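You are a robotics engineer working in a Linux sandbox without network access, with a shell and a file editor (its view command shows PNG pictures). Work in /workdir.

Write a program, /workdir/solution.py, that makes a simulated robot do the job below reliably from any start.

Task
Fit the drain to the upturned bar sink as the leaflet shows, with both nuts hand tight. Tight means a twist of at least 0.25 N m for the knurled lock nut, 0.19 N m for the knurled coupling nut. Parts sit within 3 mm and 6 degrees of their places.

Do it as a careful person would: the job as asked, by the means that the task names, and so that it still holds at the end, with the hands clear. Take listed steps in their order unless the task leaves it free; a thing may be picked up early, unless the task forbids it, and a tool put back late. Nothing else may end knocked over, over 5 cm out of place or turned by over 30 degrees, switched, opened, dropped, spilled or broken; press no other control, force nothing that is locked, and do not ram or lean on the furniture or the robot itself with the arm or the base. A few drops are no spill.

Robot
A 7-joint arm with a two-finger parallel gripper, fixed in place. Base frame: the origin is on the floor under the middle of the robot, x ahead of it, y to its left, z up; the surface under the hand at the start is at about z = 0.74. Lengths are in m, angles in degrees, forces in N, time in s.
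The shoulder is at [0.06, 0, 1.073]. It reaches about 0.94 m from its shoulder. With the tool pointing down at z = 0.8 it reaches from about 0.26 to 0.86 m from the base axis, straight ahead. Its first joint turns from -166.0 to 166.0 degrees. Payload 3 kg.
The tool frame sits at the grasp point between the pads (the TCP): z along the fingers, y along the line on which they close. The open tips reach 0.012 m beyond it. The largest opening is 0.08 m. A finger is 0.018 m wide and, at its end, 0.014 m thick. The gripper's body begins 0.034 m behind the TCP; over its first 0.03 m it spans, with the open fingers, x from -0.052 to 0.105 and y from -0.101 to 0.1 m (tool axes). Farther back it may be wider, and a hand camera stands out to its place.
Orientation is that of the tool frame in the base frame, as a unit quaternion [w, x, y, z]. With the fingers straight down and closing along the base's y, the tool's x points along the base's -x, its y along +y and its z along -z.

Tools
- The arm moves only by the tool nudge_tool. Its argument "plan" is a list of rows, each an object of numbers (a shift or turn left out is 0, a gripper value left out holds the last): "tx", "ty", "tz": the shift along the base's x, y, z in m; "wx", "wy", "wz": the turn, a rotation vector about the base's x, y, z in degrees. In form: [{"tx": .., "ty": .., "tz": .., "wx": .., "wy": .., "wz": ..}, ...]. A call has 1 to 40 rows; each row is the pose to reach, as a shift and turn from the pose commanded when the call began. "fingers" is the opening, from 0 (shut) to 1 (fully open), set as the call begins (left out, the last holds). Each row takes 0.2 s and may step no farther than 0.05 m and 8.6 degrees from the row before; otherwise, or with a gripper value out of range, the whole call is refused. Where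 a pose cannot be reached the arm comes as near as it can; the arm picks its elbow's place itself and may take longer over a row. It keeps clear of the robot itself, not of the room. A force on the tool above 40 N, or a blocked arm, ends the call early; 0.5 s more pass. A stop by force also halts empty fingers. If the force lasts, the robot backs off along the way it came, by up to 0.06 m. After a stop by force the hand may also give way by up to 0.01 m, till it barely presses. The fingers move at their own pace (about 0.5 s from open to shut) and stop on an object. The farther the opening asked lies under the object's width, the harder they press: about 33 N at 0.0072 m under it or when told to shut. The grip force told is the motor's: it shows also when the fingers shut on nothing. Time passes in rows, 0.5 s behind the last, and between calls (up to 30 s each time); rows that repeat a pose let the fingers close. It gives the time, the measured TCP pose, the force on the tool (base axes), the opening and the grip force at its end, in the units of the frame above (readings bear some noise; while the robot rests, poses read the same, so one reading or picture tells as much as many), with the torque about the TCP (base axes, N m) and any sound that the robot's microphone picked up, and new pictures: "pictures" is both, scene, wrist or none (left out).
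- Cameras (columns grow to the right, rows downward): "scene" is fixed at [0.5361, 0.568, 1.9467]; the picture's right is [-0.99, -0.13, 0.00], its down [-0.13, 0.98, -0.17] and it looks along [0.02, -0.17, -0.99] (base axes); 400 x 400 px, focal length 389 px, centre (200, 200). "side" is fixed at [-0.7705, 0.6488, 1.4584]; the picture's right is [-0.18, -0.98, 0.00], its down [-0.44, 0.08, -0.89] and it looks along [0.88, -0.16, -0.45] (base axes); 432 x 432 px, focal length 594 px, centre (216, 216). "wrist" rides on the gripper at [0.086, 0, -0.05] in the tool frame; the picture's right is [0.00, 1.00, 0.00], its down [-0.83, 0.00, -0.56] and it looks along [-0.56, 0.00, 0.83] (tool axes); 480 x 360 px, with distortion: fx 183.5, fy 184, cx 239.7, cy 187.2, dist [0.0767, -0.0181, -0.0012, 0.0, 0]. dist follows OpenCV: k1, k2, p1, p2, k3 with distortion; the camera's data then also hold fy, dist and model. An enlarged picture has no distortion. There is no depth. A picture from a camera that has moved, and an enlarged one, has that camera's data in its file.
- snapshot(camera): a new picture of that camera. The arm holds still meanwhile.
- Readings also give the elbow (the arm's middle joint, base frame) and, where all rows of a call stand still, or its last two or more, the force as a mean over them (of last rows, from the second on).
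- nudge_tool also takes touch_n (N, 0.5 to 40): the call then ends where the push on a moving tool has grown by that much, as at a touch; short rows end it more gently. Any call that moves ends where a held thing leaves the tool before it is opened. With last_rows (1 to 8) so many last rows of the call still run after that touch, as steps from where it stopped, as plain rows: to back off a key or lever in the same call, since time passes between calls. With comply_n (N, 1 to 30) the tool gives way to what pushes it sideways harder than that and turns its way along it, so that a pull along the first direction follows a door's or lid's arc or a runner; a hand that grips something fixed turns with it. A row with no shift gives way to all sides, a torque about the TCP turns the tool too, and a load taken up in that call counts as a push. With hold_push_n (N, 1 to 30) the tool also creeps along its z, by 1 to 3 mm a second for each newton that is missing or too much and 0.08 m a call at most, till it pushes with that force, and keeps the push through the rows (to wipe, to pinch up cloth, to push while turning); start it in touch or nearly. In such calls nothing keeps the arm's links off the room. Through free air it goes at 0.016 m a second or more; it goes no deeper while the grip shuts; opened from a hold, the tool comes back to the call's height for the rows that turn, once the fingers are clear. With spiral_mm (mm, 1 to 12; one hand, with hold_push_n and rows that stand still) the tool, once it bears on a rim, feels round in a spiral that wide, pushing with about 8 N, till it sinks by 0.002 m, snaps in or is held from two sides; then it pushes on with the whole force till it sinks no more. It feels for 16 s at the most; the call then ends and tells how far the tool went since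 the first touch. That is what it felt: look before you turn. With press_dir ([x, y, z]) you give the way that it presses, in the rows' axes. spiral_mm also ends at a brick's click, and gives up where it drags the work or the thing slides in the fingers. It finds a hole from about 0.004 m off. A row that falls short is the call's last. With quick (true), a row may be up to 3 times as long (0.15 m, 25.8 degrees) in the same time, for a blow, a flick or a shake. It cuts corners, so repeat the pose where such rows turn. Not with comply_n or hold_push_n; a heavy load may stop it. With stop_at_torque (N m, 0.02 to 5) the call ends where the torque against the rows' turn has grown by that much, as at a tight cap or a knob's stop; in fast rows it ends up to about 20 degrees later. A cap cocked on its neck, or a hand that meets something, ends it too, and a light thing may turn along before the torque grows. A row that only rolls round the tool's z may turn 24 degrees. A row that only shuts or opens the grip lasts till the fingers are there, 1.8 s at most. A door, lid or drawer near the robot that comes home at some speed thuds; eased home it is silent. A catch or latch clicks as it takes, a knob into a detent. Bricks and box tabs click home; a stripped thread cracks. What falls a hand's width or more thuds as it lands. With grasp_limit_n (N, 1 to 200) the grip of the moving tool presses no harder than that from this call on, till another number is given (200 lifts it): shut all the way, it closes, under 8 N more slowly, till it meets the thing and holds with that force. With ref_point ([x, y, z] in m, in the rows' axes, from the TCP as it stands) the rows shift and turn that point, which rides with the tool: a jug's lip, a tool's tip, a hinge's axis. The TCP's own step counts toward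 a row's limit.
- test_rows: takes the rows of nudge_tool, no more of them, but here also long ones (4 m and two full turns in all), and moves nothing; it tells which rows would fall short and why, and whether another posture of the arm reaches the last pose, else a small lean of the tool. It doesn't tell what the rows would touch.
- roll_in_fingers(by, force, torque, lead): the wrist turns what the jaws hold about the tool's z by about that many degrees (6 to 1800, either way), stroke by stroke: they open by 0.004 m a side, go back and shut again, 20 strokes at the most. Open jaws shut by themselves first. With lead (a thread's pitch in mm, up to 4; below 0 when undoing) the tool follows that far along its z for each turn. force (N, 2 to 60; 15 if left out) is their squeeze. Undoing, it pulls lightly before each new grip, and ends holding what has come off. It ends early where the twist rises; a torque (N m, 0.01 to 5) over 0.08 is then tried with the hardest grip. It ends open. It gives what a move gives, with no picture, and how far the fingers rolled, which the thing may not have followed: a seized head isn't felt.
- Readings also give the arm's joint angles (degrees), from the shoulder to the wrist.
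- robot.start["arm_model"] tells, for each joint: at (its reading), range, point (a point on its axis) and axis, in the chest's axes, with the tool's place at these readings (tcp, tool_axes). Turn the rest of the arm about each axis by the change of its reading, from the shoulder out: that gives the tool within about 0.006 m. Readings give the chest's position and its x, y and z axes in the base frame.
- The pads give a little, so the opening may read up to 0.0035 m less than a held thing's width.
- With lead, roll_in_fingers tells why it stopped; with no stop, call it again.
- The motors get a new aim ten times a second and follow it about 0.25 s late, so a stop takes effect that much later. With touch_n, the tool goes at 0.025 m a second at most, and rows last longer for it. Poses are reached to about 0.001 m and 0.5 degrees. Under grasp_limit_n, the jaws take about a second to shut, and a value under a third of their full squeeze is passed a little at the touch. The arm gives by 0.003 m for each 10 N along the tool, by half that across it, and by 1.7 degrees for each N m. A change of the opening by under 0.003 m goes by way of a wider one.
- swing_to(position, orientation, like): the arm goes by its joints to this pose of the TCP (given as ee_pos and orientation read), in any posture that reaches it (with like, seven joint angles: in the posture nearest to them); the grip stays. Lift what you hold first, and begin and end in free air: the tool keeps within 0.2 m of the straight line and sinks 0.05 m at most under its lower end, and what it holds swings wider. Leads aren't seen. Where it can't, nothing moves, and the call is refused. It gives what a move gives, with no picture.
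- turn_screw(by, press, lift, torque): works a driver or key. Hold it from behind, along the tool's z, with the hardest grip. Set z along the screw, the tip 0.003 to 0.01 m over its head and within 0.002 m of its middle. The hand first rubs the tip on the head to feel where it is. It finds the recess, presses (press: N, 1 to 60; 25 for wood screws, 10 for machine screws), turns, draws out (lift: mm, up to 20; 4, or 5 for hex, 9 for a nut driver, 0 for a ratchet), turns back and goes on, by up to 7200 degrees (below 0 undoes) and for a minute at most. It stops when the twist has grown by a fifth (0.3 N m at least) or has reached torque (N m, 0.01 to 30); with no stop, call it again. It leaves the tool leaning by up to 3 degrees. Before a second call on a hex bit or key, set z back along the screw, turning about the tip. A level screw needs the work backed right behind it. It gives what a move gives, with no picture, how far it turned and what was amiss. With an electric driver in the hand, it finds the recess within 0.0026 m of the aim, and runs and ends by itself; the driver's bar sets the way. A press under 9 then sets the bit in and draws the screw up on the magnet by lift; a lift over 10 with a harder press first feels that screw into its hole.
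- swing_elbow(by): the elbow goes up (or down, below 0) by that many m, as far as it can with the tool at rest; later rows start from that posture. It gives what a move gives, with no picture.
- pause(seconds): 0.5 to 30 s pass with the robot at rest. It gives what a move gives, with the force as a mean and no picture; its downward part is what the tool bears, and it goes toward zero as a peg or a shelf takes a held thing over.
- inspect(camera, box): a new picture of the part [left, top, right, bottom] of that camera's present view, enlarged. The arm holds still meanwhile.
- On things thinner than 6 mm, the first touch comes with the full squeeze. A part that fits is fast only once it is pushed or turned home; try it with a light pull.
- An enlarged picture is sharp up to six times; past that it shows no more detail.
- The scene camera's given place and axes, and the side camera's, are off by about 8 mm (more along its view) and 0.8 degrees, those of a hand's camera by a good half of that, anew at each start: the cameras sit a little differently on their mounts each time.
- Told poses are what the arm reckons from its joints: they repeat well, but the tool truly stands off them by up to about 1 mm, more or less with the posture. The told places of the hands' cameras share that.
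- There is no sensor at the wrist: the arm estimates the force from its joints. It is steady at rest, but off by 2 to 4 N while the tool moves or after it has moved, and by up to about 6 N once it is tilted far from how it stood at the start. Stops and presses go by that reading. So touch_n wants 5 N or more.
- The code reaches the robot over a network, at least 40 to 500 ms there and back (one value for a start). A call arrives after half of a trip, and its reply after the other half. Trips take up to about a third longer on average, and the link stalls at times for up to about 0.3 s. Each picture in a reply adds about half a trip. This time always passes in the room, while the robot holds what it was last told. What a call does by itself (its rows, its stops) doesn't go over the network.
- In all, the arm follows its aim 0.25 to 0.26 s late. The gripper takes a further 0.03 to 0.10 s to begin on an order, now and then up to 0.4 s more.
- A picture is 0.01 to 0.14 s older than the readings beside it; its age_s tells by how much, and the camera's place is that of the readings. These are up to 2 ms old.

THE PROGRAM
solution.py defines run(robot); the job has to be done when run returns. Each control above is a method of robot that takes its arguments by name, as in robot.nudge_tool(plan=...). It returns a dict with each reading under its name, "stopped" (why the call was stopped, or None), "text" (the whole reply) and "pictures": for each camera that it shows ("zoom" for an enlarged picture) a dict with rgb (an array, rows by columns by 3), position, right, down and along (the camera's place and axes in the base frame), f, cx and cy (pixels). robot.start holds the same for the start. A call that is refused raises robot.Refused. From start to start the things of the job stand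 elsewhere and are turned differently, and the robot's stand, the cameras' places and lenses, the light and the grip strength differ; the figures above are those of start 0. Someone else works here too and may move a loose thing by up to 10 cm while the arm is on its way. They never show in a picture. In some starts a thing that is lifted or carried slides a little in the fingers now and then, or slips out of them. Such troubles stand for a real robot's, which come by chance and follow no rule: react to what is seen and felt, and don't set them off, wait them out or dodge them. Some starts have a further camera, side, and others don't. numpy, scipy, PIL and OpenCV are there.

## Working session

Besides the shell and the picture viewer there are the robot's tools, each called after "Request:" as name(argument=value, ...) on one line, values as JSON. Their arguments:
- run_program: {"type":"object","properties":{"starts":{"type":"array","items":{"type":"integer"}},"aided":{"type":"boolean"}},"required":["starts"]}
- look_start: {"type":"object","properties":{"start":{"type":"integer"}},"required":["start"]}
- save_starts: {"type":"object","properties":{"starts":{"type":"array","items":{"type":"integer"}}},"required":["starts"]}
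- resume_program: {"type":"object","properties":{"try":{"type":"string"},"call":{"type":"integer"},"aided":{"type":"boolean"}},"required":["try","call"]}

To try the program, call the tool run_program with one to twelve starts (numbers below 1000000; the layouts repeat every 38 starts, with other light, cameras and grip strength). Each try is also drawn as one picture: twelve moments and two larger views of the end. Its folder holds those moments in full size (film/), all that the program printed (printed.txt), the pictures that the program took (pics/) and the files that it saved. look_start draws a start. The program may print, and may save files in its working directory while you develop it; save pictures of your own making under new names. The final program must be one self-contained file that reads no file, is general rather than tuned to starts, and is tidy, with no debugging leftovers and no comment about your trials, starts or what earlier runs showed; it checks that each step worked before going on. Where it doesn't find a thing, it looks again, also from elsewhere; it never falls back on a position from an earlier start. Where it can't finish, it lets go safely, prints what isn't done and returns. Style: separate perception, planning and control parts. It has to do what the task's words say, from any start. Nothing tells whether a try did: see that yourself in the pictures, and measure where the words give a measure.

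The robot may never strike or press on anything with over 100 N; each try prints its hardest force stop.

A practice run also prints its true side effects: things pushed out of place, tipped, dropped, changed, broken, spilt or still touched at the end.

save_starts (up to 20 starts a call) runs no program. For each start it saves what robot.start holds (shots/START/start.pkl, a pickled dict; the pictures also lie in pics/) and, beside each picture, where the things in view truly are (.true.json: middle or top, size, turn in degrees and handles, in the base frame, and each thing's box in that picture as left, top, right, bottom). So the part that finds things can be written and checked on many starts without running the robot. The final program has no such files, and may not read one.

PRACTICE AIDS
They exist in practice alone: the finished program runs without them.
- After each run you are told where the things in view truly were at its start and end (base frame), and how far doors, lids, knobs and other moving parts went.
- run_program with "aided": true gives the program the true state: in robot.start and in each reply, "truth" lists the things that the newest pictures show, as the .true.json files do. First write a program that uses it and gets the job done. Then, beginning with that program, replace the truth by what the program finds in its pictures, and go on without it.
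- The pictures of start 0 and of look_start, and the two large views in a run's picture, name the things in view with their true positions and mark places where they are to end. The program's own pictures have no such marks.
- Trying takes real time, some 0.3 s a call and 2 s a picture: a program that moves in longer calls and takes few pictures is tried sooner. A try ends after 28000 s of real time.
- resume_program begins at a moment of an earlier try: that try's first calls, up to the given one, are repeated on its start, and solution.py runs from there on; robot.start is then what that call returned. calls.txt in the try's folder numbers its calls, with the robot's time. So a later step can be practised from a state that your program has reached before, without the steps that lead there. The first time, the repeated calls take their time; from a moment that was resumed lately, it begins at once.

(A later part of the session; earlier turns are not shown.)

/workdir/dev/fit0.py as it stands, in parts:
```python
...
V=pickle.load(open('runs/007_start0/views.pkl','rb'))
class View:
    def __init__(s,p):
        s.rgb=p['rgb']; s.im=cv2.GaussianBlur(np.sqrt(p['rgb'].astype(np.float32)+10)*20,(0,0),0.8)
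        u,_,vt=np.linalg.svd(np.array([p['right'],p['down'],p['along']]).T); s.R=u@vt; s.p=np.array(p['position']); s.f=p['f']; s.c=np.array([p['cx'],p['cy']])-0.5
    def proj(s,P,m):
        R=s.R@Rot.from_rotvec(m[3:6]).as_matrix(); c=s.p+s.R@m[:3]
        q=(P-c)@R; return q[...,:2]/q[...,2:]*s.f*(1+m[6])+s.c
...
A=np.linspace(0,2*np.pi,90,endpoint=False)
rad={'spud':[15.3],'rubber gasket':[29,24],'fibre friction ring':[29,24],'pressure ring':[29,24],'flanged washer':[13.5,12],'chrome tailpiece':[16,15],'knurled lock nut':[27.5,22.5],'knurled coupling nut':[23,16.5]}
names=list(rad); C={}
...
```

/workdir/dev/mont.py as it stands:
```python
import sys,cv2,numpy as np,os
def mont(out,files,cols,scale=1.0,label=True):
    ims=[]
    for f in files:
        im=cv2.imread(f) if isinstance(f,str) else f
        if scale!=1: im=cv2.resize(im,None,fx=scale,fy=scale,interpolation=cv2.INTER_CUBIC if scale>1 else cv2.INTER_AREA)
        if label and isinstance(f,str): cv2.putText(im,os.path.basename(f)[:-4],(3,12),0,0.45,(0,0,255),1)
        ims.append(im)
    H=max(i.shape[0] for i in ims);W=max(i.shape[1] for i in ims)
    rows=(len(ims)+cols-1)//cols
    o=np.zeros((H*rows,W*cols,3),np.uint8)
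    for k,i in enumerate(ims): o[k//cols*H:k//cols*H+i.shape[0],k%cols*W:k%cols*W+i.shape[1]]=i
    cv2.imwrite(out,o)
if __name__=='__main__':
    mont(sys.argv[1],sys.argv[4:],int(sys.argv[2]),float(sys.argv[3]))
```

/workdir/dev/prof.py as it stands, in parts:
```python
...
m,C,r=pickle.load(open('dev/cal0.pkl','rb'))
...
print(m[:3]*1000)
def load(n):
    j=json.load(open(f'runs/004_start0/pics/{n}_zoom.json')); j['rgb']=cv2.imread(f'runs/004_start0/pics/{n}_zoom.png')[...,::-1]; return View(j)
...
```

View /workdir/dev/a.png

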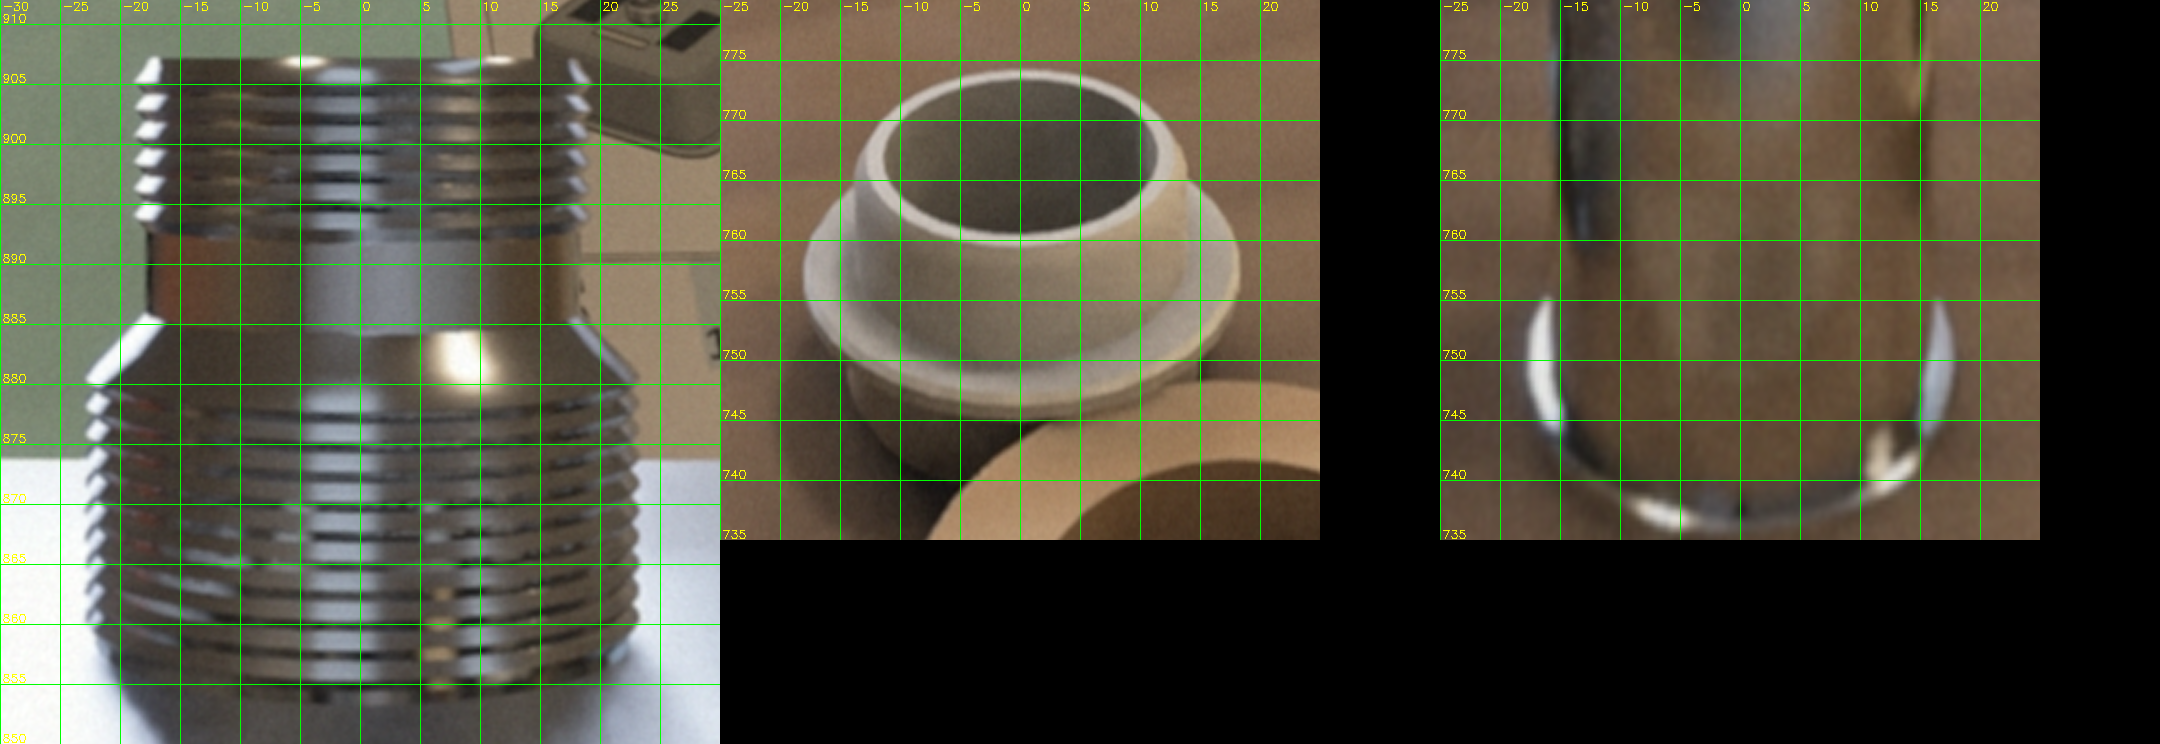

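```bash
cd /workdir; cat > dev/prof2.py <<'E'
exec(open('dev/prof.py').read().split("def load")[0])
def load(n,run='003'):
    j=json.load(open(f'runs/{run}_start0/pics/{n}.json')); j['rgb']=cv2.imread(f'runs/{run}_start0/pics/{n}.png')[...,::-1]; v=View(j); v.j=j; return v
u=np.array([1,-1,0])/2**.5; w=np.array([1,1,0])/2**.5
def rect(v,c,z,half,s,step=10):
    X,Y=np.meshgrid(np.arange(-half*s,half*s)/s/1000,np.arange(half*s,-half*s,-1)/s/1000)
    P=np.array([c[0],c[1],z])+X[...,None]*u+Y[...,None]*w
    x=v.proj(P,m)
    if hasattr(v,'j') and 'dist' in v.j:
        q=(x-v.c)/v.f; r2=(q**2).sum(-1,keepdims=True); k=v.j['dist']; x=q*(1+k[0]*r2+k[1]*r2**2)*[v.f,v.j['fy']]+v.c
    x=x.astype(np.float32); im=cv2.remap(v.rgb[...,::-1].copy(),x[...,0],x[...,1],cv2.INTER_CUBIC)
    o=im.copy()
    for k in range(-half,half):
        if k%step==0:
            p=int((k+half)*s); cv2.line(im,(p,0),(p,im.shape[0]),(0,255,0),1); cv2.line(im,(0,p),(im.shape[0],p),(0,255,0),1)
            cv2.putText(o,str(k),(p+1,10),0,0.35,(0,255,255),1);cv2.putText(o,str(-k),(1,p-1),0,0.35,(0,255,255),1)
    return cv2.addWeighted(im,.3,o,.7,0)
import glob
f=sorted(glob.glob('runs/007_start0/pics/*wrist.png'))
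g=lambda i:load(f[i].split('/')[-1][:-4],'007')
mont('dev/a.png',[rect(g(2),C['spud'],0.859,120,3.5),rect(g(4),C['spud'],0.859,120,3.5),rect(View(V[13][2]),C['rubber gasket'],0.757,50,8,5),rect(load('000_wrist'),C['spud'],0.749,480,0.85,50)],2,1)
E
python3 dev/prof2.py
```

```text
[-1.66011676  4.85642399  1.82901167]
```

View /workdir/dev/a.png

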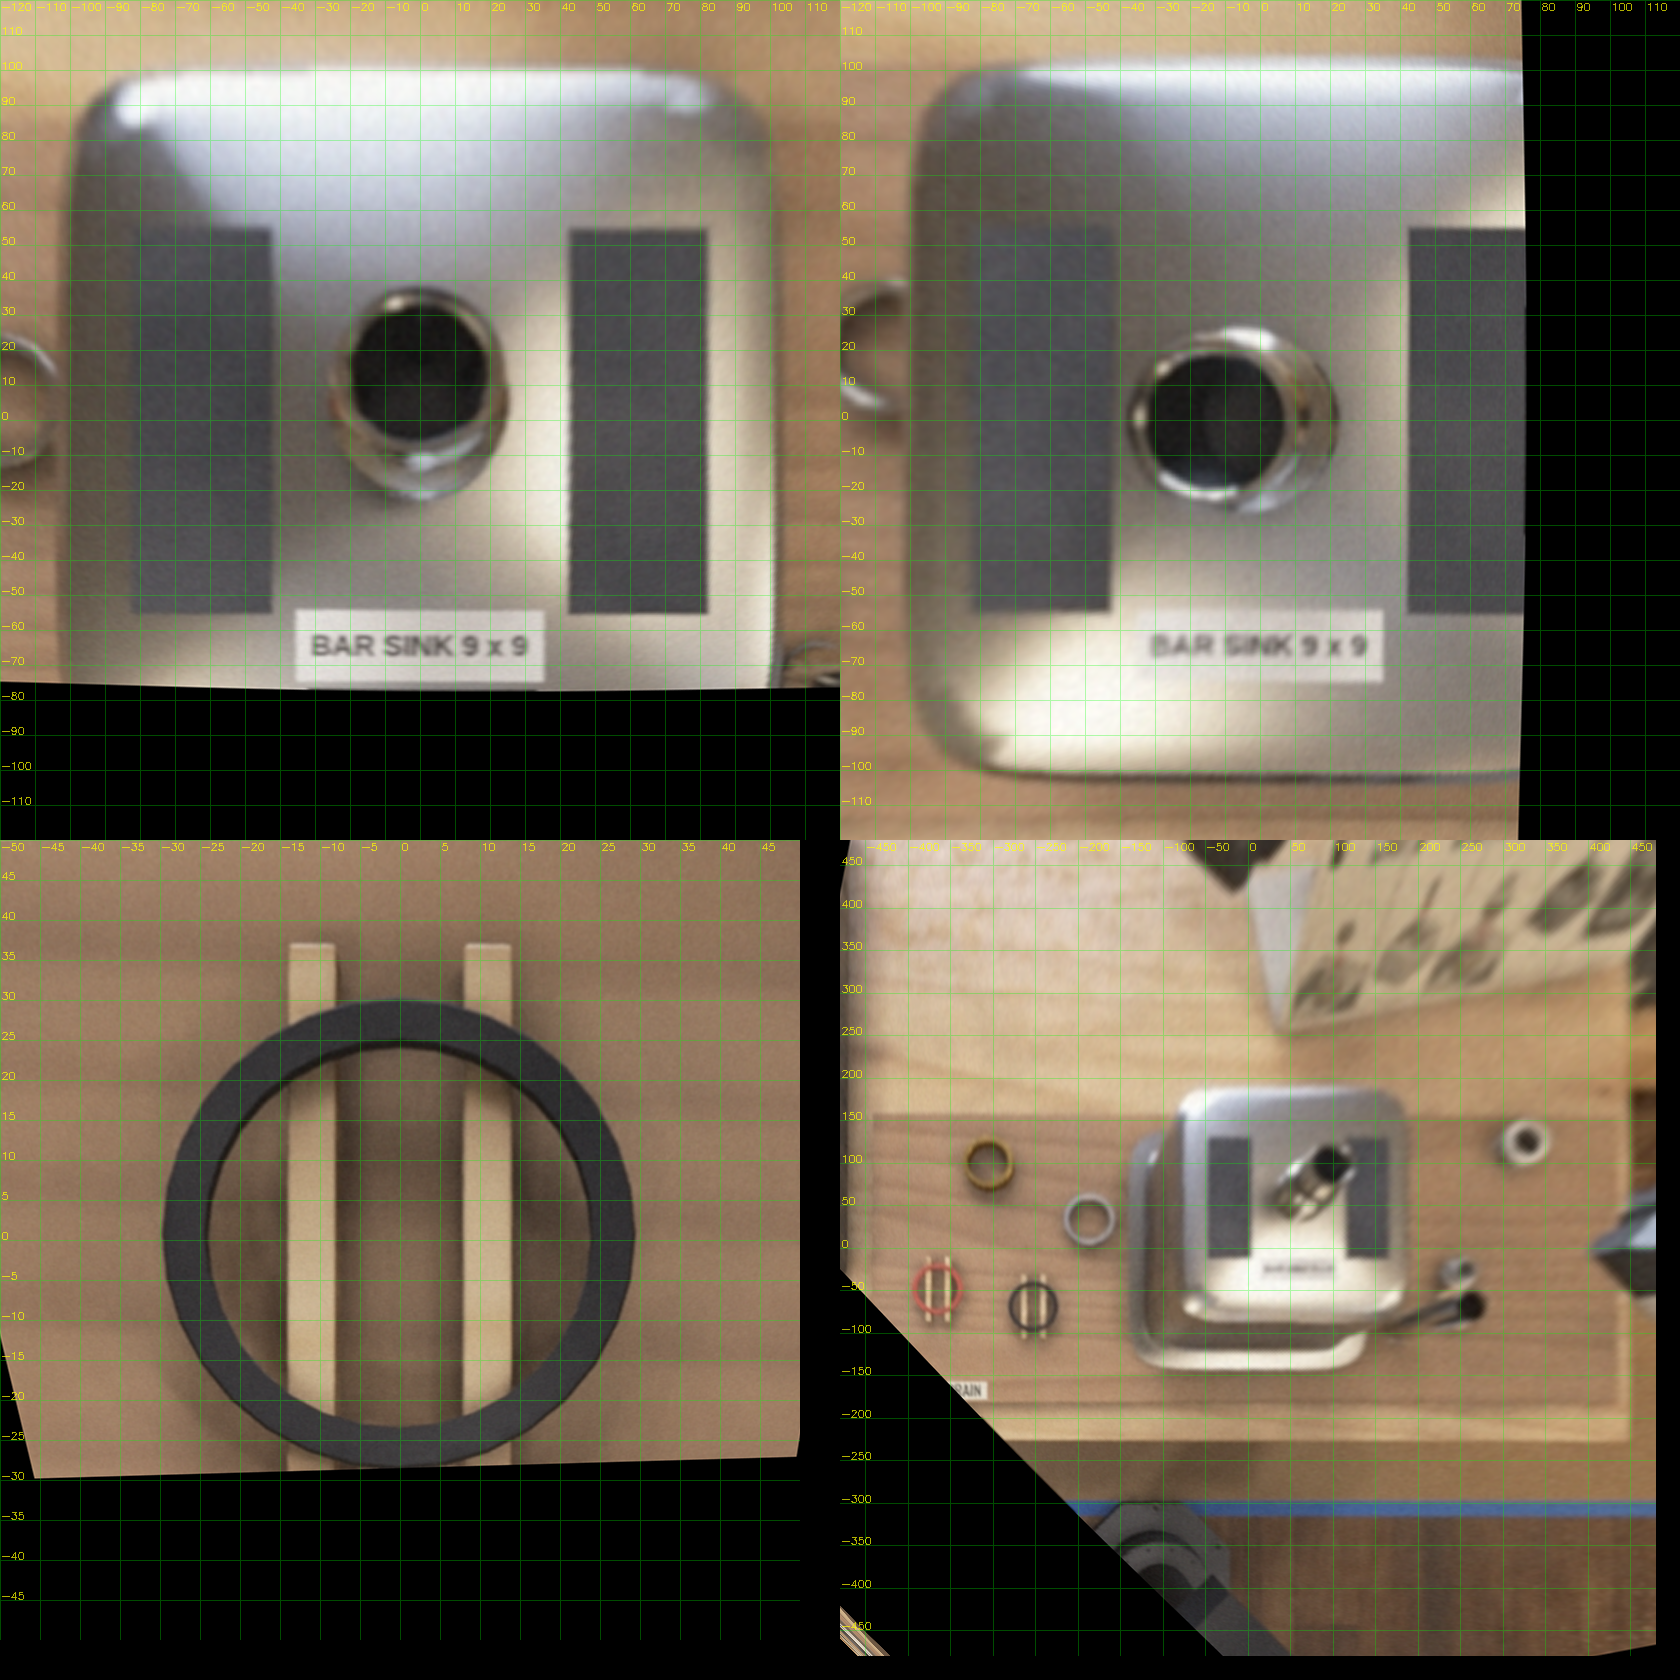

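```bash
mkdir -p /workdir/src; cd /workdir; cat > src/a_shapes.py <<'E'
"""Fits the drain to the upturned bar sink, in the order of the leaflet.

The parts of this file: shapes, perception, planning, control, and the job itself.
Lengths are in m and angles in degrees, unless a name or a comment says otherwise.
"""
from dataclasses import dataclass, replace

import cv2
import numpy as np
from scipy.optimize import least_squares
from scipy.spatial.transform import Rotation

MM = 0.001
UP = np.array([0.0, 0.0, 1.0])
TABLE_Z = 0.74


class Failure(Exception):
    """A step did not work."""


def unit(v):
    v = np.asarray(v, float)
    return v / (np.linalg.norm(v, axis=-1, keepdims=True) + 1e-12)


def turn(rotvec):
    """The matrix of a rotation vector in degrees."""
    return Rotation.from_rotvec(np.asarray(rotvec, float), degrees=True).as_matrix()


def rotvec_of(matrix):
    return Rotation.from_matrix(matrix).as_rotvec(degrees=True)


def turn_onto(a, b):
    """The shortest turn that takes direction a to direction b."""
    axis = np.cross(a, b)
    if np.linalg.norm(axis) < 1e-9:
        axis = np.cross(a, [1.0, 0.0, 0.0] if abs(a[0]) < 0.9 else [0.0, 1.0, 0.0])
    return turn(unit(axis) * angle_between(a, b))


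def angle_between(a, b):
    return float(np.degrees(np.arccos(np.clip(unit(a) @ unit(b), -1, 1))))


def heading(yaw):
    return np.array([np.cos(np.radians(yaw)), np.sin(np.radians(yaw)), 0.0])


def azimuth(v):
    return float(np.degrees(np.arctan2(v[1], v[0])))


def wrap(angle):
    return (angle + 180.0) % 360.0 - 180.0


def flat(v):
    return np.array([v[0], v[1], 0.0])


@dataclass
class Pose:
    """A frame: its origin, and its axes as the columns of a matrix."""
    p: np.ndarray
    R: np.ndarray

    @property
    def axis(self):
        return self.R[:, 2]

    def to_world(self, points):
        return np.asarray(points) @ self.R.T + self.p

    def to_local(self, points):
        return (np.asarray(points) - self.p) @ self.R

    def __matmul__(self, other):
        return Pose(self.to_world(other.p), self.R @ other.R)

    def inverse(self):
        return Pose(-self.R.T @ self.p, self.R.T)

    def shifted(self, by):
        return Pose(self.p + by, self.R)

    def turned(self, rotation, about):
        return Pose(about + rotation @ (self.p - about), rotation @ self.R)


def upright(point):
    return Pose(np.array(point, float), np.eye(3))


# ======================================================================================
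# Shapes
# ======================================================================================

class Lathe:
    """A round thing. Its frame sits in its middle, with z along its axis.

    section: the corners of its cross-section as (radius, height over its foot) in mm.
    rims: those corners that show as edges. walls: (radius, from, to) of long outer walls.
    """
    CELL = 0.25 * MM

    def __init__(self, name, section, rims, walls=()):
        self.name = name
        section = np.array(section, float) * MM
        self.radius, self.height = section.max(axis=0)
        self.bore = section[:, 0].min()
        self.section = section - [0, self.height / 2]
        self.rims = np.array(rims, float) * MM - [0, self.height / 2]
        self.walls = [np.array(w) * MM - [0, self.height / 2, self.height / 2] for w in walls]
        self.solid = np.zeros((int(self.height / self.CELL) + 2, int(self.radius / self.CELL) + 2), np.uint8)
        cv2.fillPoly(self.solid, [np.round(section / self.CELL).astype(np.int32)], 1)
        self.solid = cv2.erode(self.solid, np.ones((3, 3), np.uint8), borderValue=0)

    def outline(self, eye, step):
        """Points on the edges and their directions, for an eye in the thing's own frame."""
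        points, tangents = [], []
        for r, z in self.rims:
            a = np.linspace(0, 2 * np.pi, max(12, int(2 * np.pi * r / step)), endpoint=False)
            points.append(np.c_[r * np.cos(a), r * np.sin(a), np.full(len(a), z)])
            tangents.append(np.c_[-np.sin(a), np.cos(a), 0 * a])
        for r, low, high in self.walls:
            spread = np.degrees(np.arccos(min(1.0, r / (np.hypot(*eye[:2]) + 1e-9))))
            for side in (-spread, spread) if spread > 20 else ():
                z = np.arange(low, high, step)
                points.append(r * heading(azimuth(eye) + side) + z[:, None] * UP)
                tangents.append(np.tile(UP, (len(z), 1)))
        return np.vstack(points), np.vstack(tangents)

    def hides(self, points, eye):
        """Which of the points (own frame) the thing hides from the eye."""
        way = unit(eye - points)
        size = np.hypot(self.radius, self.height / 2)
        nearest = -(points * way).sum(axis=1, keepdims=True)
        along = nearest + np.arange(-size, size, 0.7 * MM)
        q = points[:, None] + along[..., None] * way[:, None]
        row = np.round((q[..., 2] + self.height / 2) / self.CELL).astype(int)
        col = np.round(np.hypot(q[..., 0], q[..., 1]) / self.CELL).astype(int)
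        inside = self.solid[row.clip(0, self.solid.shape[0] - 1), col.clip(0, self.solid.shape[1] - 1)]
        return ((inside > 0) & (along > 0.5 * MM)).any(axis=1)


class Block:
    """A box between two corners."""

    def __init__(self, low, high):
        self.low, self.high = np.minimum(low, high), np.maximum(low, high)

    def hides(self, points, eye):
        way = eye - points + 1e-12
        a, b = (self.low - points) / way, (self.high - points) / way
        enter, leave = np.minimum(a, b).max(axis=1), np.maximum(a, b).min(axis=1)
        return (enter < leave) & (leave > 0) & (enter < 1)

    def surface(self, step):
        axes = [np.linspace(a, b, int(np.ceil((b - a) / step)) + 1) for a, b in zip(self.low, self.high)]
        grid = np.stack(np.meshgrid(*axes), axis=-1).reshape(-1, 3)
        return grid[((grid == self.low) | (grid == self.high)).any(axis=1)]


def ring(name, inner, outer, height):
    corners = [(inner, 0), (outer, 0), (outer, height), (inner, height)]
    return Lathe(name, corners, corners)


GASKET = ring("rubber gasket", 23.7, 29, 3.5)
FIBRE_RING = ring("fibre friction ring", 23.7, 29, 1.8)
PRESSURE_RING = Lathe("pressure ring",
                      [(23.7, 0), (29, 0), (29, 8.8), (24.6, 8.8), (23.7, 7.9)],
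                      [(23.7, 0), (29, 0), (29, 8.8), (24.6, 8.8), (23.7, 7.9)])
LOCK_NUT = Lathe("knurled lock nut",
                 [(23.6, 0), (28.4, 0), (28.4, 12), (27.8, 12.7), (23.6, 12.7)],
                 [(23.6, 0), (28.2, 0), (28.0, 12.7), (23.6, 12.7)])
WASHER = Lathe("flanged washer",
               [(11.3, 0), (13.6, 0), (14.4, 1), (14.4, 7), (18, 7), (18, 9), (13.8, 9), (13.8, 16.5),
                (12.8, 18), (11.3, 18)],
               [(11.3, 0), (13.6, 0), (18, 7), (18, 9), (12.8, 18), (11.3, 18)])
TAILPIECE = Lathe("chrome tailpiece",
                  [(14.4, 0), (17.8, 0), (17.8, 1.5), (15.9, 1.5), (15.9, 90), (14.4, 90)],
                  [(14.4, 0), (17.8, 0), (17.8, 1.5), (15.9, 90), (14.4, 90)], walls=[(15.9, 5, 87)])
COUPLING_NUT = Lathe("knurled coupling nut",
                     [(19.5, 0), (24.2, 0), (24.2, 15), (23.7, 16), (16.65, 16), (16.65, 13), (19.5, 13)],
                     [(19.5, 0), (24.0, 0), (23.8, 16), (16.65, 16), (16.65, 13)])
HOLDER = ring("wooden holder", 16, 26, 8)
PARTS = (GASKET, FIBRE_RING, PRESSURE_RING, LOCK_NUT, WASHER, TAILPIECE, COUPLING_NUT)
PITCH = 2.2 * MM


class Sink:
    """The upturned sink. Its frame sits in the mouth of the spud; the label lies toward -y."""
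    name = "bar sink"
    SPUD_HEIGHT = 48 * MM
    HEIGHT = 158 * MM
    BOARD_THICKNESS = 9 * MM
    SPUD = Lathe("spud", [(15, 0), (22.7, 0), (22.7, 21.5), (18, 26), (18, 34), (18.7, 35), (18.7, 46.5),
                          (17.6, 48), (16, 48), (15, 47)], [(15, 47)])
    SPUD_MIDDLE = np.array([0, 0, -SPUD_HEIGHT / 2])
    BOWL = Block(np.array([-100, -100, -158]) * MM, np.array([100, 100, -50]) * MM)
    PATCHES = np.array([(42, 82, -55, 55, -47.4), (-82, -42, -55, 55, -47.4), (-35, 35, -75, -55, -47.7)]) * MM

    def outline(self, eye, step):
        points, tangents = self.SPUD.outline(eye - self.SPUD_MIDDLE, step / 3)
        points, tangents = [points + self.SPUD_MIDDLE], [tangents]
        for left, right, near, far, z in self.PATCHES:
            corners = np.array([(left, near, z), (right, near, z), (right, far, z), (left, far, z)])
            for a, b in zip(corners, np.roll(corners, -1, axis=0)):
                length = np.linalg.norm(b - a)
                along = np.arange(2 * MM, length - MM, 1.5 * step)
                points.append(a + along[:, None] * unit(b - a))
                tangents.append(np.tile(unit(b - a), (len(along), 1)))
        return np.vstack(points), np.vstack(tangents)

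    def hides(self, points, eye):
        return self.SPUD.hides(points - self.SPUD_MIDDLE, eye - self.SPUD_MIDDLE) | self.BOWL.hides(points, eye)


SINK = Sink()
TIP = 12 * MM
FULL_GAP = 0.08


def finger_blocks(gap):
    """The two fingers in the tool frame."""
    blocks = []
    for side in (-1, 1):
        for x, inner, outer, low, high in ((9.5, -1.5, 14, -11, 12), (10.5, 5, 21, -22, -11), (11, 10, 27, -36, -22)):
            blocks.append(Block([-x * MM, side * (gap / 2 + inner * MM), low * MM],
                                [x * MM, side * (gap / 2 + outer * MM), high * MM]))
    return blocks


PALM = Block(np.array([-20, -102, -100]) * MM, np.array([20, 102, -34]) * MM)
BODY_BLOCKS = (PALM,
               Block(np.array([-53, -30, -100]) * MM, np.array([-28, 30, -58]) * MM),
               Block(np.array([68, -16, -80]) * MM, np.array([106, 16, -38]) * MM),
               Block(np.array([20, -7, -102]) * MM, np.array([75, 7, -65]) * MM),
               Block(np.array([-46, -46, -260]) * MM, np.array([46, 46, -100]) * MM))


E
cat > src/b_percept.py <<'E'
# ======================================================================================
# Perception
# ======================================================================================

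class View:
    """One picture with its camera, and the edges in it.

    mount: how the camera truly stands off its told place, in its own axes.
    screens: (shape, pose) pairs of things that may stand in the way.
    """

    def __init__(self, picture, mount=None, screens=()):
        self.rgb = np.ascontiguousarray(picture["rgb"])
        u, _, vt = np.linalg.svd(np.array([picture["right"], picture["down"], picture["along"]], float).T)
        self.told = Pose(np.array(picture["position"], float), u @ vt)
        self.camera = self.told if mount is None else self.told @ mount
        self.focal = np.array([picture["f"], picture.get("fy", picture["f"])], float)
        self.centre = np.array([picture["cx"], picture["cy"]], float) - 0.5
        self.dist = np.array(picture.get("dist", np.zeros(5)), float)
        self.size = np.array(self.rgb.shape[1::-1])
        self.screens = list(screens)
        self.tone = cv2.GaussianBlur(np.sqrt(self.rgb.astype(np.float32) + 12) * 20, (0, 0), 0.8)
        self._edges, self._fields = None, {}

    def project(self, points, camera=None):
        q = (camera or self.camera).to_local(points)
        xy = q[..., :2] / np.maximum(q[..., 2:], 1e-3)
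        if self.dist.any():
            k1, k2, p1, p2, _ = self.dist
            x, y = xy[..., 0], xy[..., 1]
            r2 = np.minimum(x * x + y * y, 3.5)
            gain = 1 + k1 * r2 + k2 * r2 * r2
            xy = np.stack([x * gain + 2 * p1 * x * y + p2 * (r2 + 2 * x * x),
                           y * gain + 2 * p2 * x * y + p1 * (r2 + 2 * y * y)], axis=-1)
        return xy * self.focal + self.centre

    def scale(self, point):
        """Pixels to the metre at that point."""
        return self.focal[0] / max(self.camera.to_local(point)[2], 0.02)

    def shows(self, points, margin=3):
        """Which points are in the picture with nothing known before them."""
        xy = self.project(points)
        seen = ((xy > margin) & (xy < self.size - 1 - margin)).all(axis=-1)
        for shape, pose in self.screens:
            seen &= ~shape.hides(pose.to_local(points), pose.to_local(self.camera.p))
        return seen

    def edges(self):
        if self._edges is None:
            self._edges = find_edges(self.tone)
        return self._edges

    def field(self, blur):
        if blur not in self._fields:
            self._fields[blur] = spread_edges(self.edges()[0], blur)
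        return self._fields[blur]


def sample(image, xy):
    """The image's values at the pixels xy, an array of any shape."""
    points = np.asarray(xy, np.float32).reshape(-1, 2)
    padded = np.resize(points, (max(1, -(-len(points) // 1024)), 1024, 2))
    values = cv2.remap(image, padded, None, cv2.INTER_LINEAR, borderMode=cv2.BORDER_CONSTANT)
    return values.reshape((-1,) + image.shape[2:])[:len(points)].reshape(np.shape(xy)[:-1] + image.shape[2:])


def find_edges(tone):
    """Thin colour edges as (cos, sin) of twice their normal's angle, and the level of the grain."""
    gx = cv2.Sobel(tone, cv2.CV_32F, 1, 0, scale=1 / 8)
    gy = cv2.Sobel(tone, cv2.CV_32F, 0, 1, scale=1 / 8)
    double = np.dstack([(gx * gx - gy * gy).sum(axis=2), 2 * (gx * gy).sum(axis=2)])
    power = np.linalg.norm(double, axis=2)
    strength = np.sqrt(power)
    grain = max(float(np.percentile(strength[strength > 0], 40)), 0.6) if strength.any() else 1.0
    angle = np.arctan2(double[..., 1], double[..., 0]) / 2
    across = np.dstack([np.cos(angle), np.sin(angle)])
    grid = np.dstack(np.meshgrid(*(np.arange(n, dtype=np.float32) for n in tone.shape[1::-1])))
    ridge = (strength >= sample(strength, grid + across)) & (strength > sample(strength, grid - across))
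    weight = ridge * power / (power + (3.5 * grain) ** 2) * np.abs(across).max(axis=2).clip(0.75, 1)
    return (double / (power[..., None] + 1e-9) * weight[..., None]).astype(np.float32), grain


def spread_edges(edges, blur):
    """Edges blurred so that one clear line still reads about 1 along its middle."""
    field = cv2.GaussianBlur(edges, (0, 0), blur) * np.float32(blur * np.sqrt(2 * np.pi))
    return field / np.maximum(1, np.linalg.norm(field, axis=2, keepdims=True))


def visible_outline(view, shape, pose, step):
    """The edge points that the view should show (shape's frame), their pixels and their normals."""
    eye = pose.to_local(view.camera.p)
    points, tangents = shape.outline(eye, step)
    keep = view.shows(pose.to_world(points))
    keep[keep] = ~shape.hides(points[keep], eye)
    points, tangents = points[keep], tangents[keep]
    xy = view.project(pose.to_world(points))
    along = view.project(pose.to_world(points + 0.2 * MM * tangents)) - xy
    keep = np.linalg.norm(along, axis=1) > 0.25 * 0.2 * MM * view.scale(pose.p)
    return points[keep], xy[keep], unit(along[keep]) @ np.array([[0, 1], [-1, 0]])


def agreement(views, shape, pose, shifts, tolerance, step=2.5 * MM):
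    """How well the pictures' edges bear the shape out (0 to 1) at each shift from the pose."""
    total, count = np.zeros(len(shifts)), 0
    for view in views:
        points, _, normals = visible_outline(view, shape, pose, step)
        if len(points) == 0:
            continue
        wanted = np.c_[normals[:, 0] ** 2 - normals[:, 1] ** 2, 2 * normals[:, 0] * normals[:, 1]]
        field = view.field(max(0.8, round(tolerance * view.scale(pose.p) * 2) / 2))
        xy = view.project(pose.to_world(points)[None] + shifts[:, None])
        total += (sample(field, xy) * wanted).sum(axis=(1, 2))
        count += len(points)
    return total / max(count, 25)


def lattice(reach, step):
    axes = [np.arange(-round(r / step), round(r / step) + 1) * step for r in reach]
    return np.stack(np.meshgrid(*axes), axis=-1).reshape(-1, 3)


def search(views, shape, poses, reach):
    """The best of the poses, each shifted by up to reach along its own axes. Returns (score, pose)."""
    step = max(0.8 * MM, max(reach) / 8, 0.8 / max(v.scale(poses[0].p) for v in views))
    best = (-1.0, poses[0])
    for pose in poses:
        shifts = lattice(reach, step) @ pose.R.T
        scores = agreement(views, shape, pose, shifts, 0.5 * step, 4 * MM)
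        if scores.max() > best[0]:
            best = (float(scores.max()), pose.shifted(shifts[scores.argmax()]))
    pose = best[1]
    shifts = lattice(np.minimum(reach, 1.4 * step), step / 3) @ pose.R.T
    scores = agreement(views, shape, pose, shifts, 0.2 * step)
    return float(scores.max()), pose.shifted(shifts[scores.argmax()])


def match_edges(view, shape, pose, window, step=1.5 * MM):
    """Pairs the shape's outline with edges within window pixels: points, pixels found, normals."""
    points, xy, normals = visible_outline(view, shape, pose, step)
    offsets = np.arange(-window - 1.5, window + 1.6, 0.5)
    line = xy[:, None] + offsets[:, None] * normals[:, None]
    side = normals[:, None, ::-1] * [1, -1]
    profile = (sample(view.tone, line + side) + sample(view.tone, line) + sample(view.tone, line - side)) / 3
    slope = np.linalg.norm(profile[:, 2:] - profile[:, :-2], axis=2)
    before, here, after = slope[:, :-2], slope[:, 1:-1], slope[:, 2:]
    offsets = offsets[2:-2]
    peak = (here > before) & (here >= after) & (here > 2.5 * view.edges()[1])
    merit = peak * np.sqrt(here) * np.exp(-(offsets / window) ** 2)
    rows, best = np.arange(len(points)), merit.argmax(axis=1)
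    a, b, c = before[rows, best], here[rows, best], after[rows, best]
    keep = merit[rows, best] > 0
    found = xy + (offsets[best] + 0.25 * (a - c) / np.minimum(a - 2 * b + c, -1e-6))[:, None] * normals
    return points[keep], found[keep], normals[keep]


def edge_gaps(view, pose, match, camera=None):
    points, found, normals = match
    return ((view.project(pose.to_world(points), camera) - found) * normals).sum(axis=1)


def refine(views, shape, pose, give, windows=(3, 2, 1.5)):
    """Fits the pose to the edges. give: the play of its shift (mm) and turn (degrees) in its own axes."""
    give = np.array(give, float)

    def moved(x):
        return pose @ Pose(x[:3] * give[:3] * MM, turn(x[3:] * give[3:]))

    x = np.zeros(6)
    for window in windows:
        matches = [match_edges(view, shape, moved(x), window) for view in views]
        x = least_squares(lambda y: np.concatenate([edge_gaps(v, moved(y), m) for v, m in zip(views, matches)] + [y]),
                          x, loss="soft_l1", f_scale=0.5, max_nfev=15).x
    return moved(x)


def fit_score(views, shape, pose):
    return float(agreement(views, shape, pose, np.zeros((1, 3)), 0.3 * MM, 1.5 * MM)[0])


def calibrate(views, sink):
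    """Fits the hand camera's mount and the sink's pose to pictures taken from several sides.

    Returns the mount, the sink's pose and the median misfit in pixels.
    """
    seen = []
    for view in views:
        pose = search([view], SINK, [sink.turned(turn(a * UP), sink.p) for a in (-2, 0, 2)], [14 * MM] * 3)[1]
        seen.append(refine([view], SINK, pose, (5, 5, 5, 1.5, 1.5, 2), (5, 3, 2)))

    def unpack(x):
        return Pose(x[:3] * MM, turn(x[3:6])), Pose(sink.p + x[6:9] * MM, turn(x[9] * UP) @ sink.R)

    def gaps(x):
        mount, pose = unpack(x)
        return np.concatenate([edge_gaps(v, pose, m, v.told @ mount) for v, m in zip(views, matches)]
                              + [x[:3] / 10, x[3:6]])

    x = np.zeros(10)
    for window in (2, 3, 2):
        matches = [match_edges(view, SINK, pose, window) for view, pose in zip(views, seen)]
        x = least_squares(gaps, x, loss="soft_l1", f_scale=0.5).x
        mount, pose = unpack(x)
        seen = [pose] * len(views)
        for view in views:
            view.camera = view.told @ mount
    return mount, pose, float(np.median(np.abs(gaps(x))))


E
cat > dev/lib.py <<'E'
import sys,glob,pickle,json,os
sys.path.insert(0,'/workdir/dev')
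from mont import mont
for _f in sorted(glob.glob('/workdir/src/*.py')): exec(compile(open(_f).read(),_f,'exec'))
np.set_printoptions(precision=4,suppress=True,linewidth=200)
def draw(view,items,scale=1):
    im=cv2.resize(view.rgb[...,::-1],None,fx=scale,fy=scale,interpolation=cv2.INTER_CUBIC)
    for shape,pose in items:
        for p in visible_outline(view,shape,pose,2*MM)[1]: cv2.circle(im,tuple(np.round(((p+.5)*scale-.5)*8).astype(int)),5,(0,255,0),-1,cv2.LINE_AA,3)
    return im
def loadpic(path):
    j=json.load(open(path[:-4]+'.json')); j['rgb']=cv2.imread(path)[...,::-1].copy(); return j
E
cat > dev/t1.py <<'E'
exec(open('/workdir/dev/lib.py').read())
import time
V=pickle.load(open('runs/007_start0/views.pkl','rb'))
views=[View(v[2]) for v in V[:11]]
t=time.time()
mount,sink,e=calibrate(views,Pose(np.array([0.463,0.491,0.907]),turn(-45*UP)))
print(time.time()-t,mount.p*1000,rotvec_of(mount.R),sink.p,rotvec_of(sink.R),e)
ims=[draw(v,[(SINK,sink)]) for v in views[::3]]
for v in views: 
    p=refine([v],SINK,sink,(3,3,3,0,0,1)); print((p.p-sink.p)*1000,fit_score([v],SINK,p))
for S in PARTS:
    vs=[(View(v[2],mount),v[1]) for v in V if v[0]==S.name]
    for v,P in vs:
        t=time.time()
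        s,p=search([v],S,[upright(P-UP*S.height/2)],[6*MM,6*MM,4*MM]); p=refine([v],S,p,(3,3,3,3,3,0))
        print(S.name,round(s,2),round(fit_score([v],S,p),2),p.p*1000,'foot',round(p.p[2]*1000-S.height*500,2),p.axis,round(time.time()-t,2))
    ims.append(draw(v,[(S,p)]))
mont('dev/a.png',ims,4,1)
E
python3 dev/t1.py
```

```text
1.864527702331543 [-1.9519  4.7823 -0.3614] [0.2901 0.169  0.3793] [0.4635 0.4909 0.9087] [  0.       0.     -45.0023] 0.5145186856802235
[-0.0842 -0.0742  0.0489] 0.8434228333255088
[ 0.2619  0.0623 -0.479 ] 0.8808107708165119
[ 0.3694 -0.2716  0.6568] 0.6976634666583161
[-0.1695  0.3935 -0.7749] 0.6837658465607911
[-0.051   0.0111 -0.1232] 0.8448596704188375
[-0.1152  0.1761 -0.6529] 0.8788640480455308
[0.0352 0.1622 0.0742] 0.7843260992244052
[ 0.1724 -0.2393 -1.0261] 0.7566732288155189
[ 0.104  -0.0735  0.1659] 0.7825265385345539
[0.171  0.2119 0.2738] 0.7579446667344534
[-0.1642 -0.4336  0.1472] 0.7895166566987978
rubber gasket 0.52 0.77 [237.5333 618.4092 760.4015] foot 758.65 [0.0088 0.0127 0.9999] 0.08
rubber gasket 0.55 0.8 [237.1216 618.3909 759.83  ] foot 758.08 [-0.0045 -0.009   0.9999] 0.09
rubber gasket 0.5 0.73 [237.673  617.941  759.9089] foot 758.16 [0.0044 0.0061 1.    ] 0.11
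fibre friction ring 0.64 0.84 [173.5137 710.3917 759.876 ] foot 758.98 [0.0072 0.0051 1.    ] 0.08
fibre friction ring 0.66 0.84 [173.8455 710.1818 759.7531] foot 758.85 [0.0098 0.0104 0.9999] 0.08
fibre friction ring 0.58 0.78 [174.1911 709.9469 759.4923] foot 758.59 [ 0.0053 -0.0047  1.    ] 0.08
pressure ring 0.47 0.71 [354.194  644.6604 754.3925] foot 749.99 [-0.0169 -0.0117  0.9998] 0.08
pressure ring 0.49 0.71 [354.0282 644.2711 754.6131] foot 750.21 [-0.0216 -0.0233  0.9995] 0.09
pressure ring 0.46 0.65 [354.3103 644.1305 754.5288] foot 750.13 [-0.0043  0.008   1.    ] 0.09
knurled lock nut 0.49 0.7 [317.3123 771.1711 758.2318] foot 751.88 [ 0.0107 -0.0066  0.9999] 0.09
knurled lock nut 0.51 0.71 [316.7734 770.6101 759.0963] foot 752.75 [-0.0037 -0.0073  1.    ] 0.08
knurled lock nut 0.5 0.73 [317.4216 771.3712 756.9971] foot 750.65 [-0.0152  0.0021  0.9999] 0.08
flanged washer 0.56 0.76 [612.3159 298.9434 760.7741] foot 751.77 [0.0206 0.017  0.9996] 0.06
flanged washer 0.55 0.83 [612.6104 299.1918 761.2106] foot 752.21 [0.0241 0.0172 0.9996] 0.06
flanged washer 0.51 0.77 [612.299  299.2873 760.9359] foot 751.94 [0.0199 0.0261 0.9995] 0.06
chrome tailpiece 0.56 0.64 [523.5522 301.9014 796.2678] foot 751.27 [-0.002  -0.0028  1.    ] 0.07
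chrome tailpiece 0.59 0.68 [523.4177 301.4448 796.1212] foot 751.12 [0.0013 0.0009 1.    ] 0.07
chrome tailpiece 0.59 0.65 [523.5978 302.0821 795.7208] foot 750.72 [ 0.0049 -0.0022  1.    ] 0.07
knurled coupling nut 0.52 0.74 [768.5392 353.6297 757.9567] foot 749.96 [-0.0013 -0.0223  0.9998] 0.07
knurled coupling nut 0.5 0.73 [768.2478 352.9769 758.384 ] foot 750.38 [-0.0063 -0.0217  0.9997] 0.07
knurled coupling nut 0.52 0.74 [768.2578 352.8132 758.4198] foot 750.42 [-0.0172  0.0039  0.9998] 0.07
```

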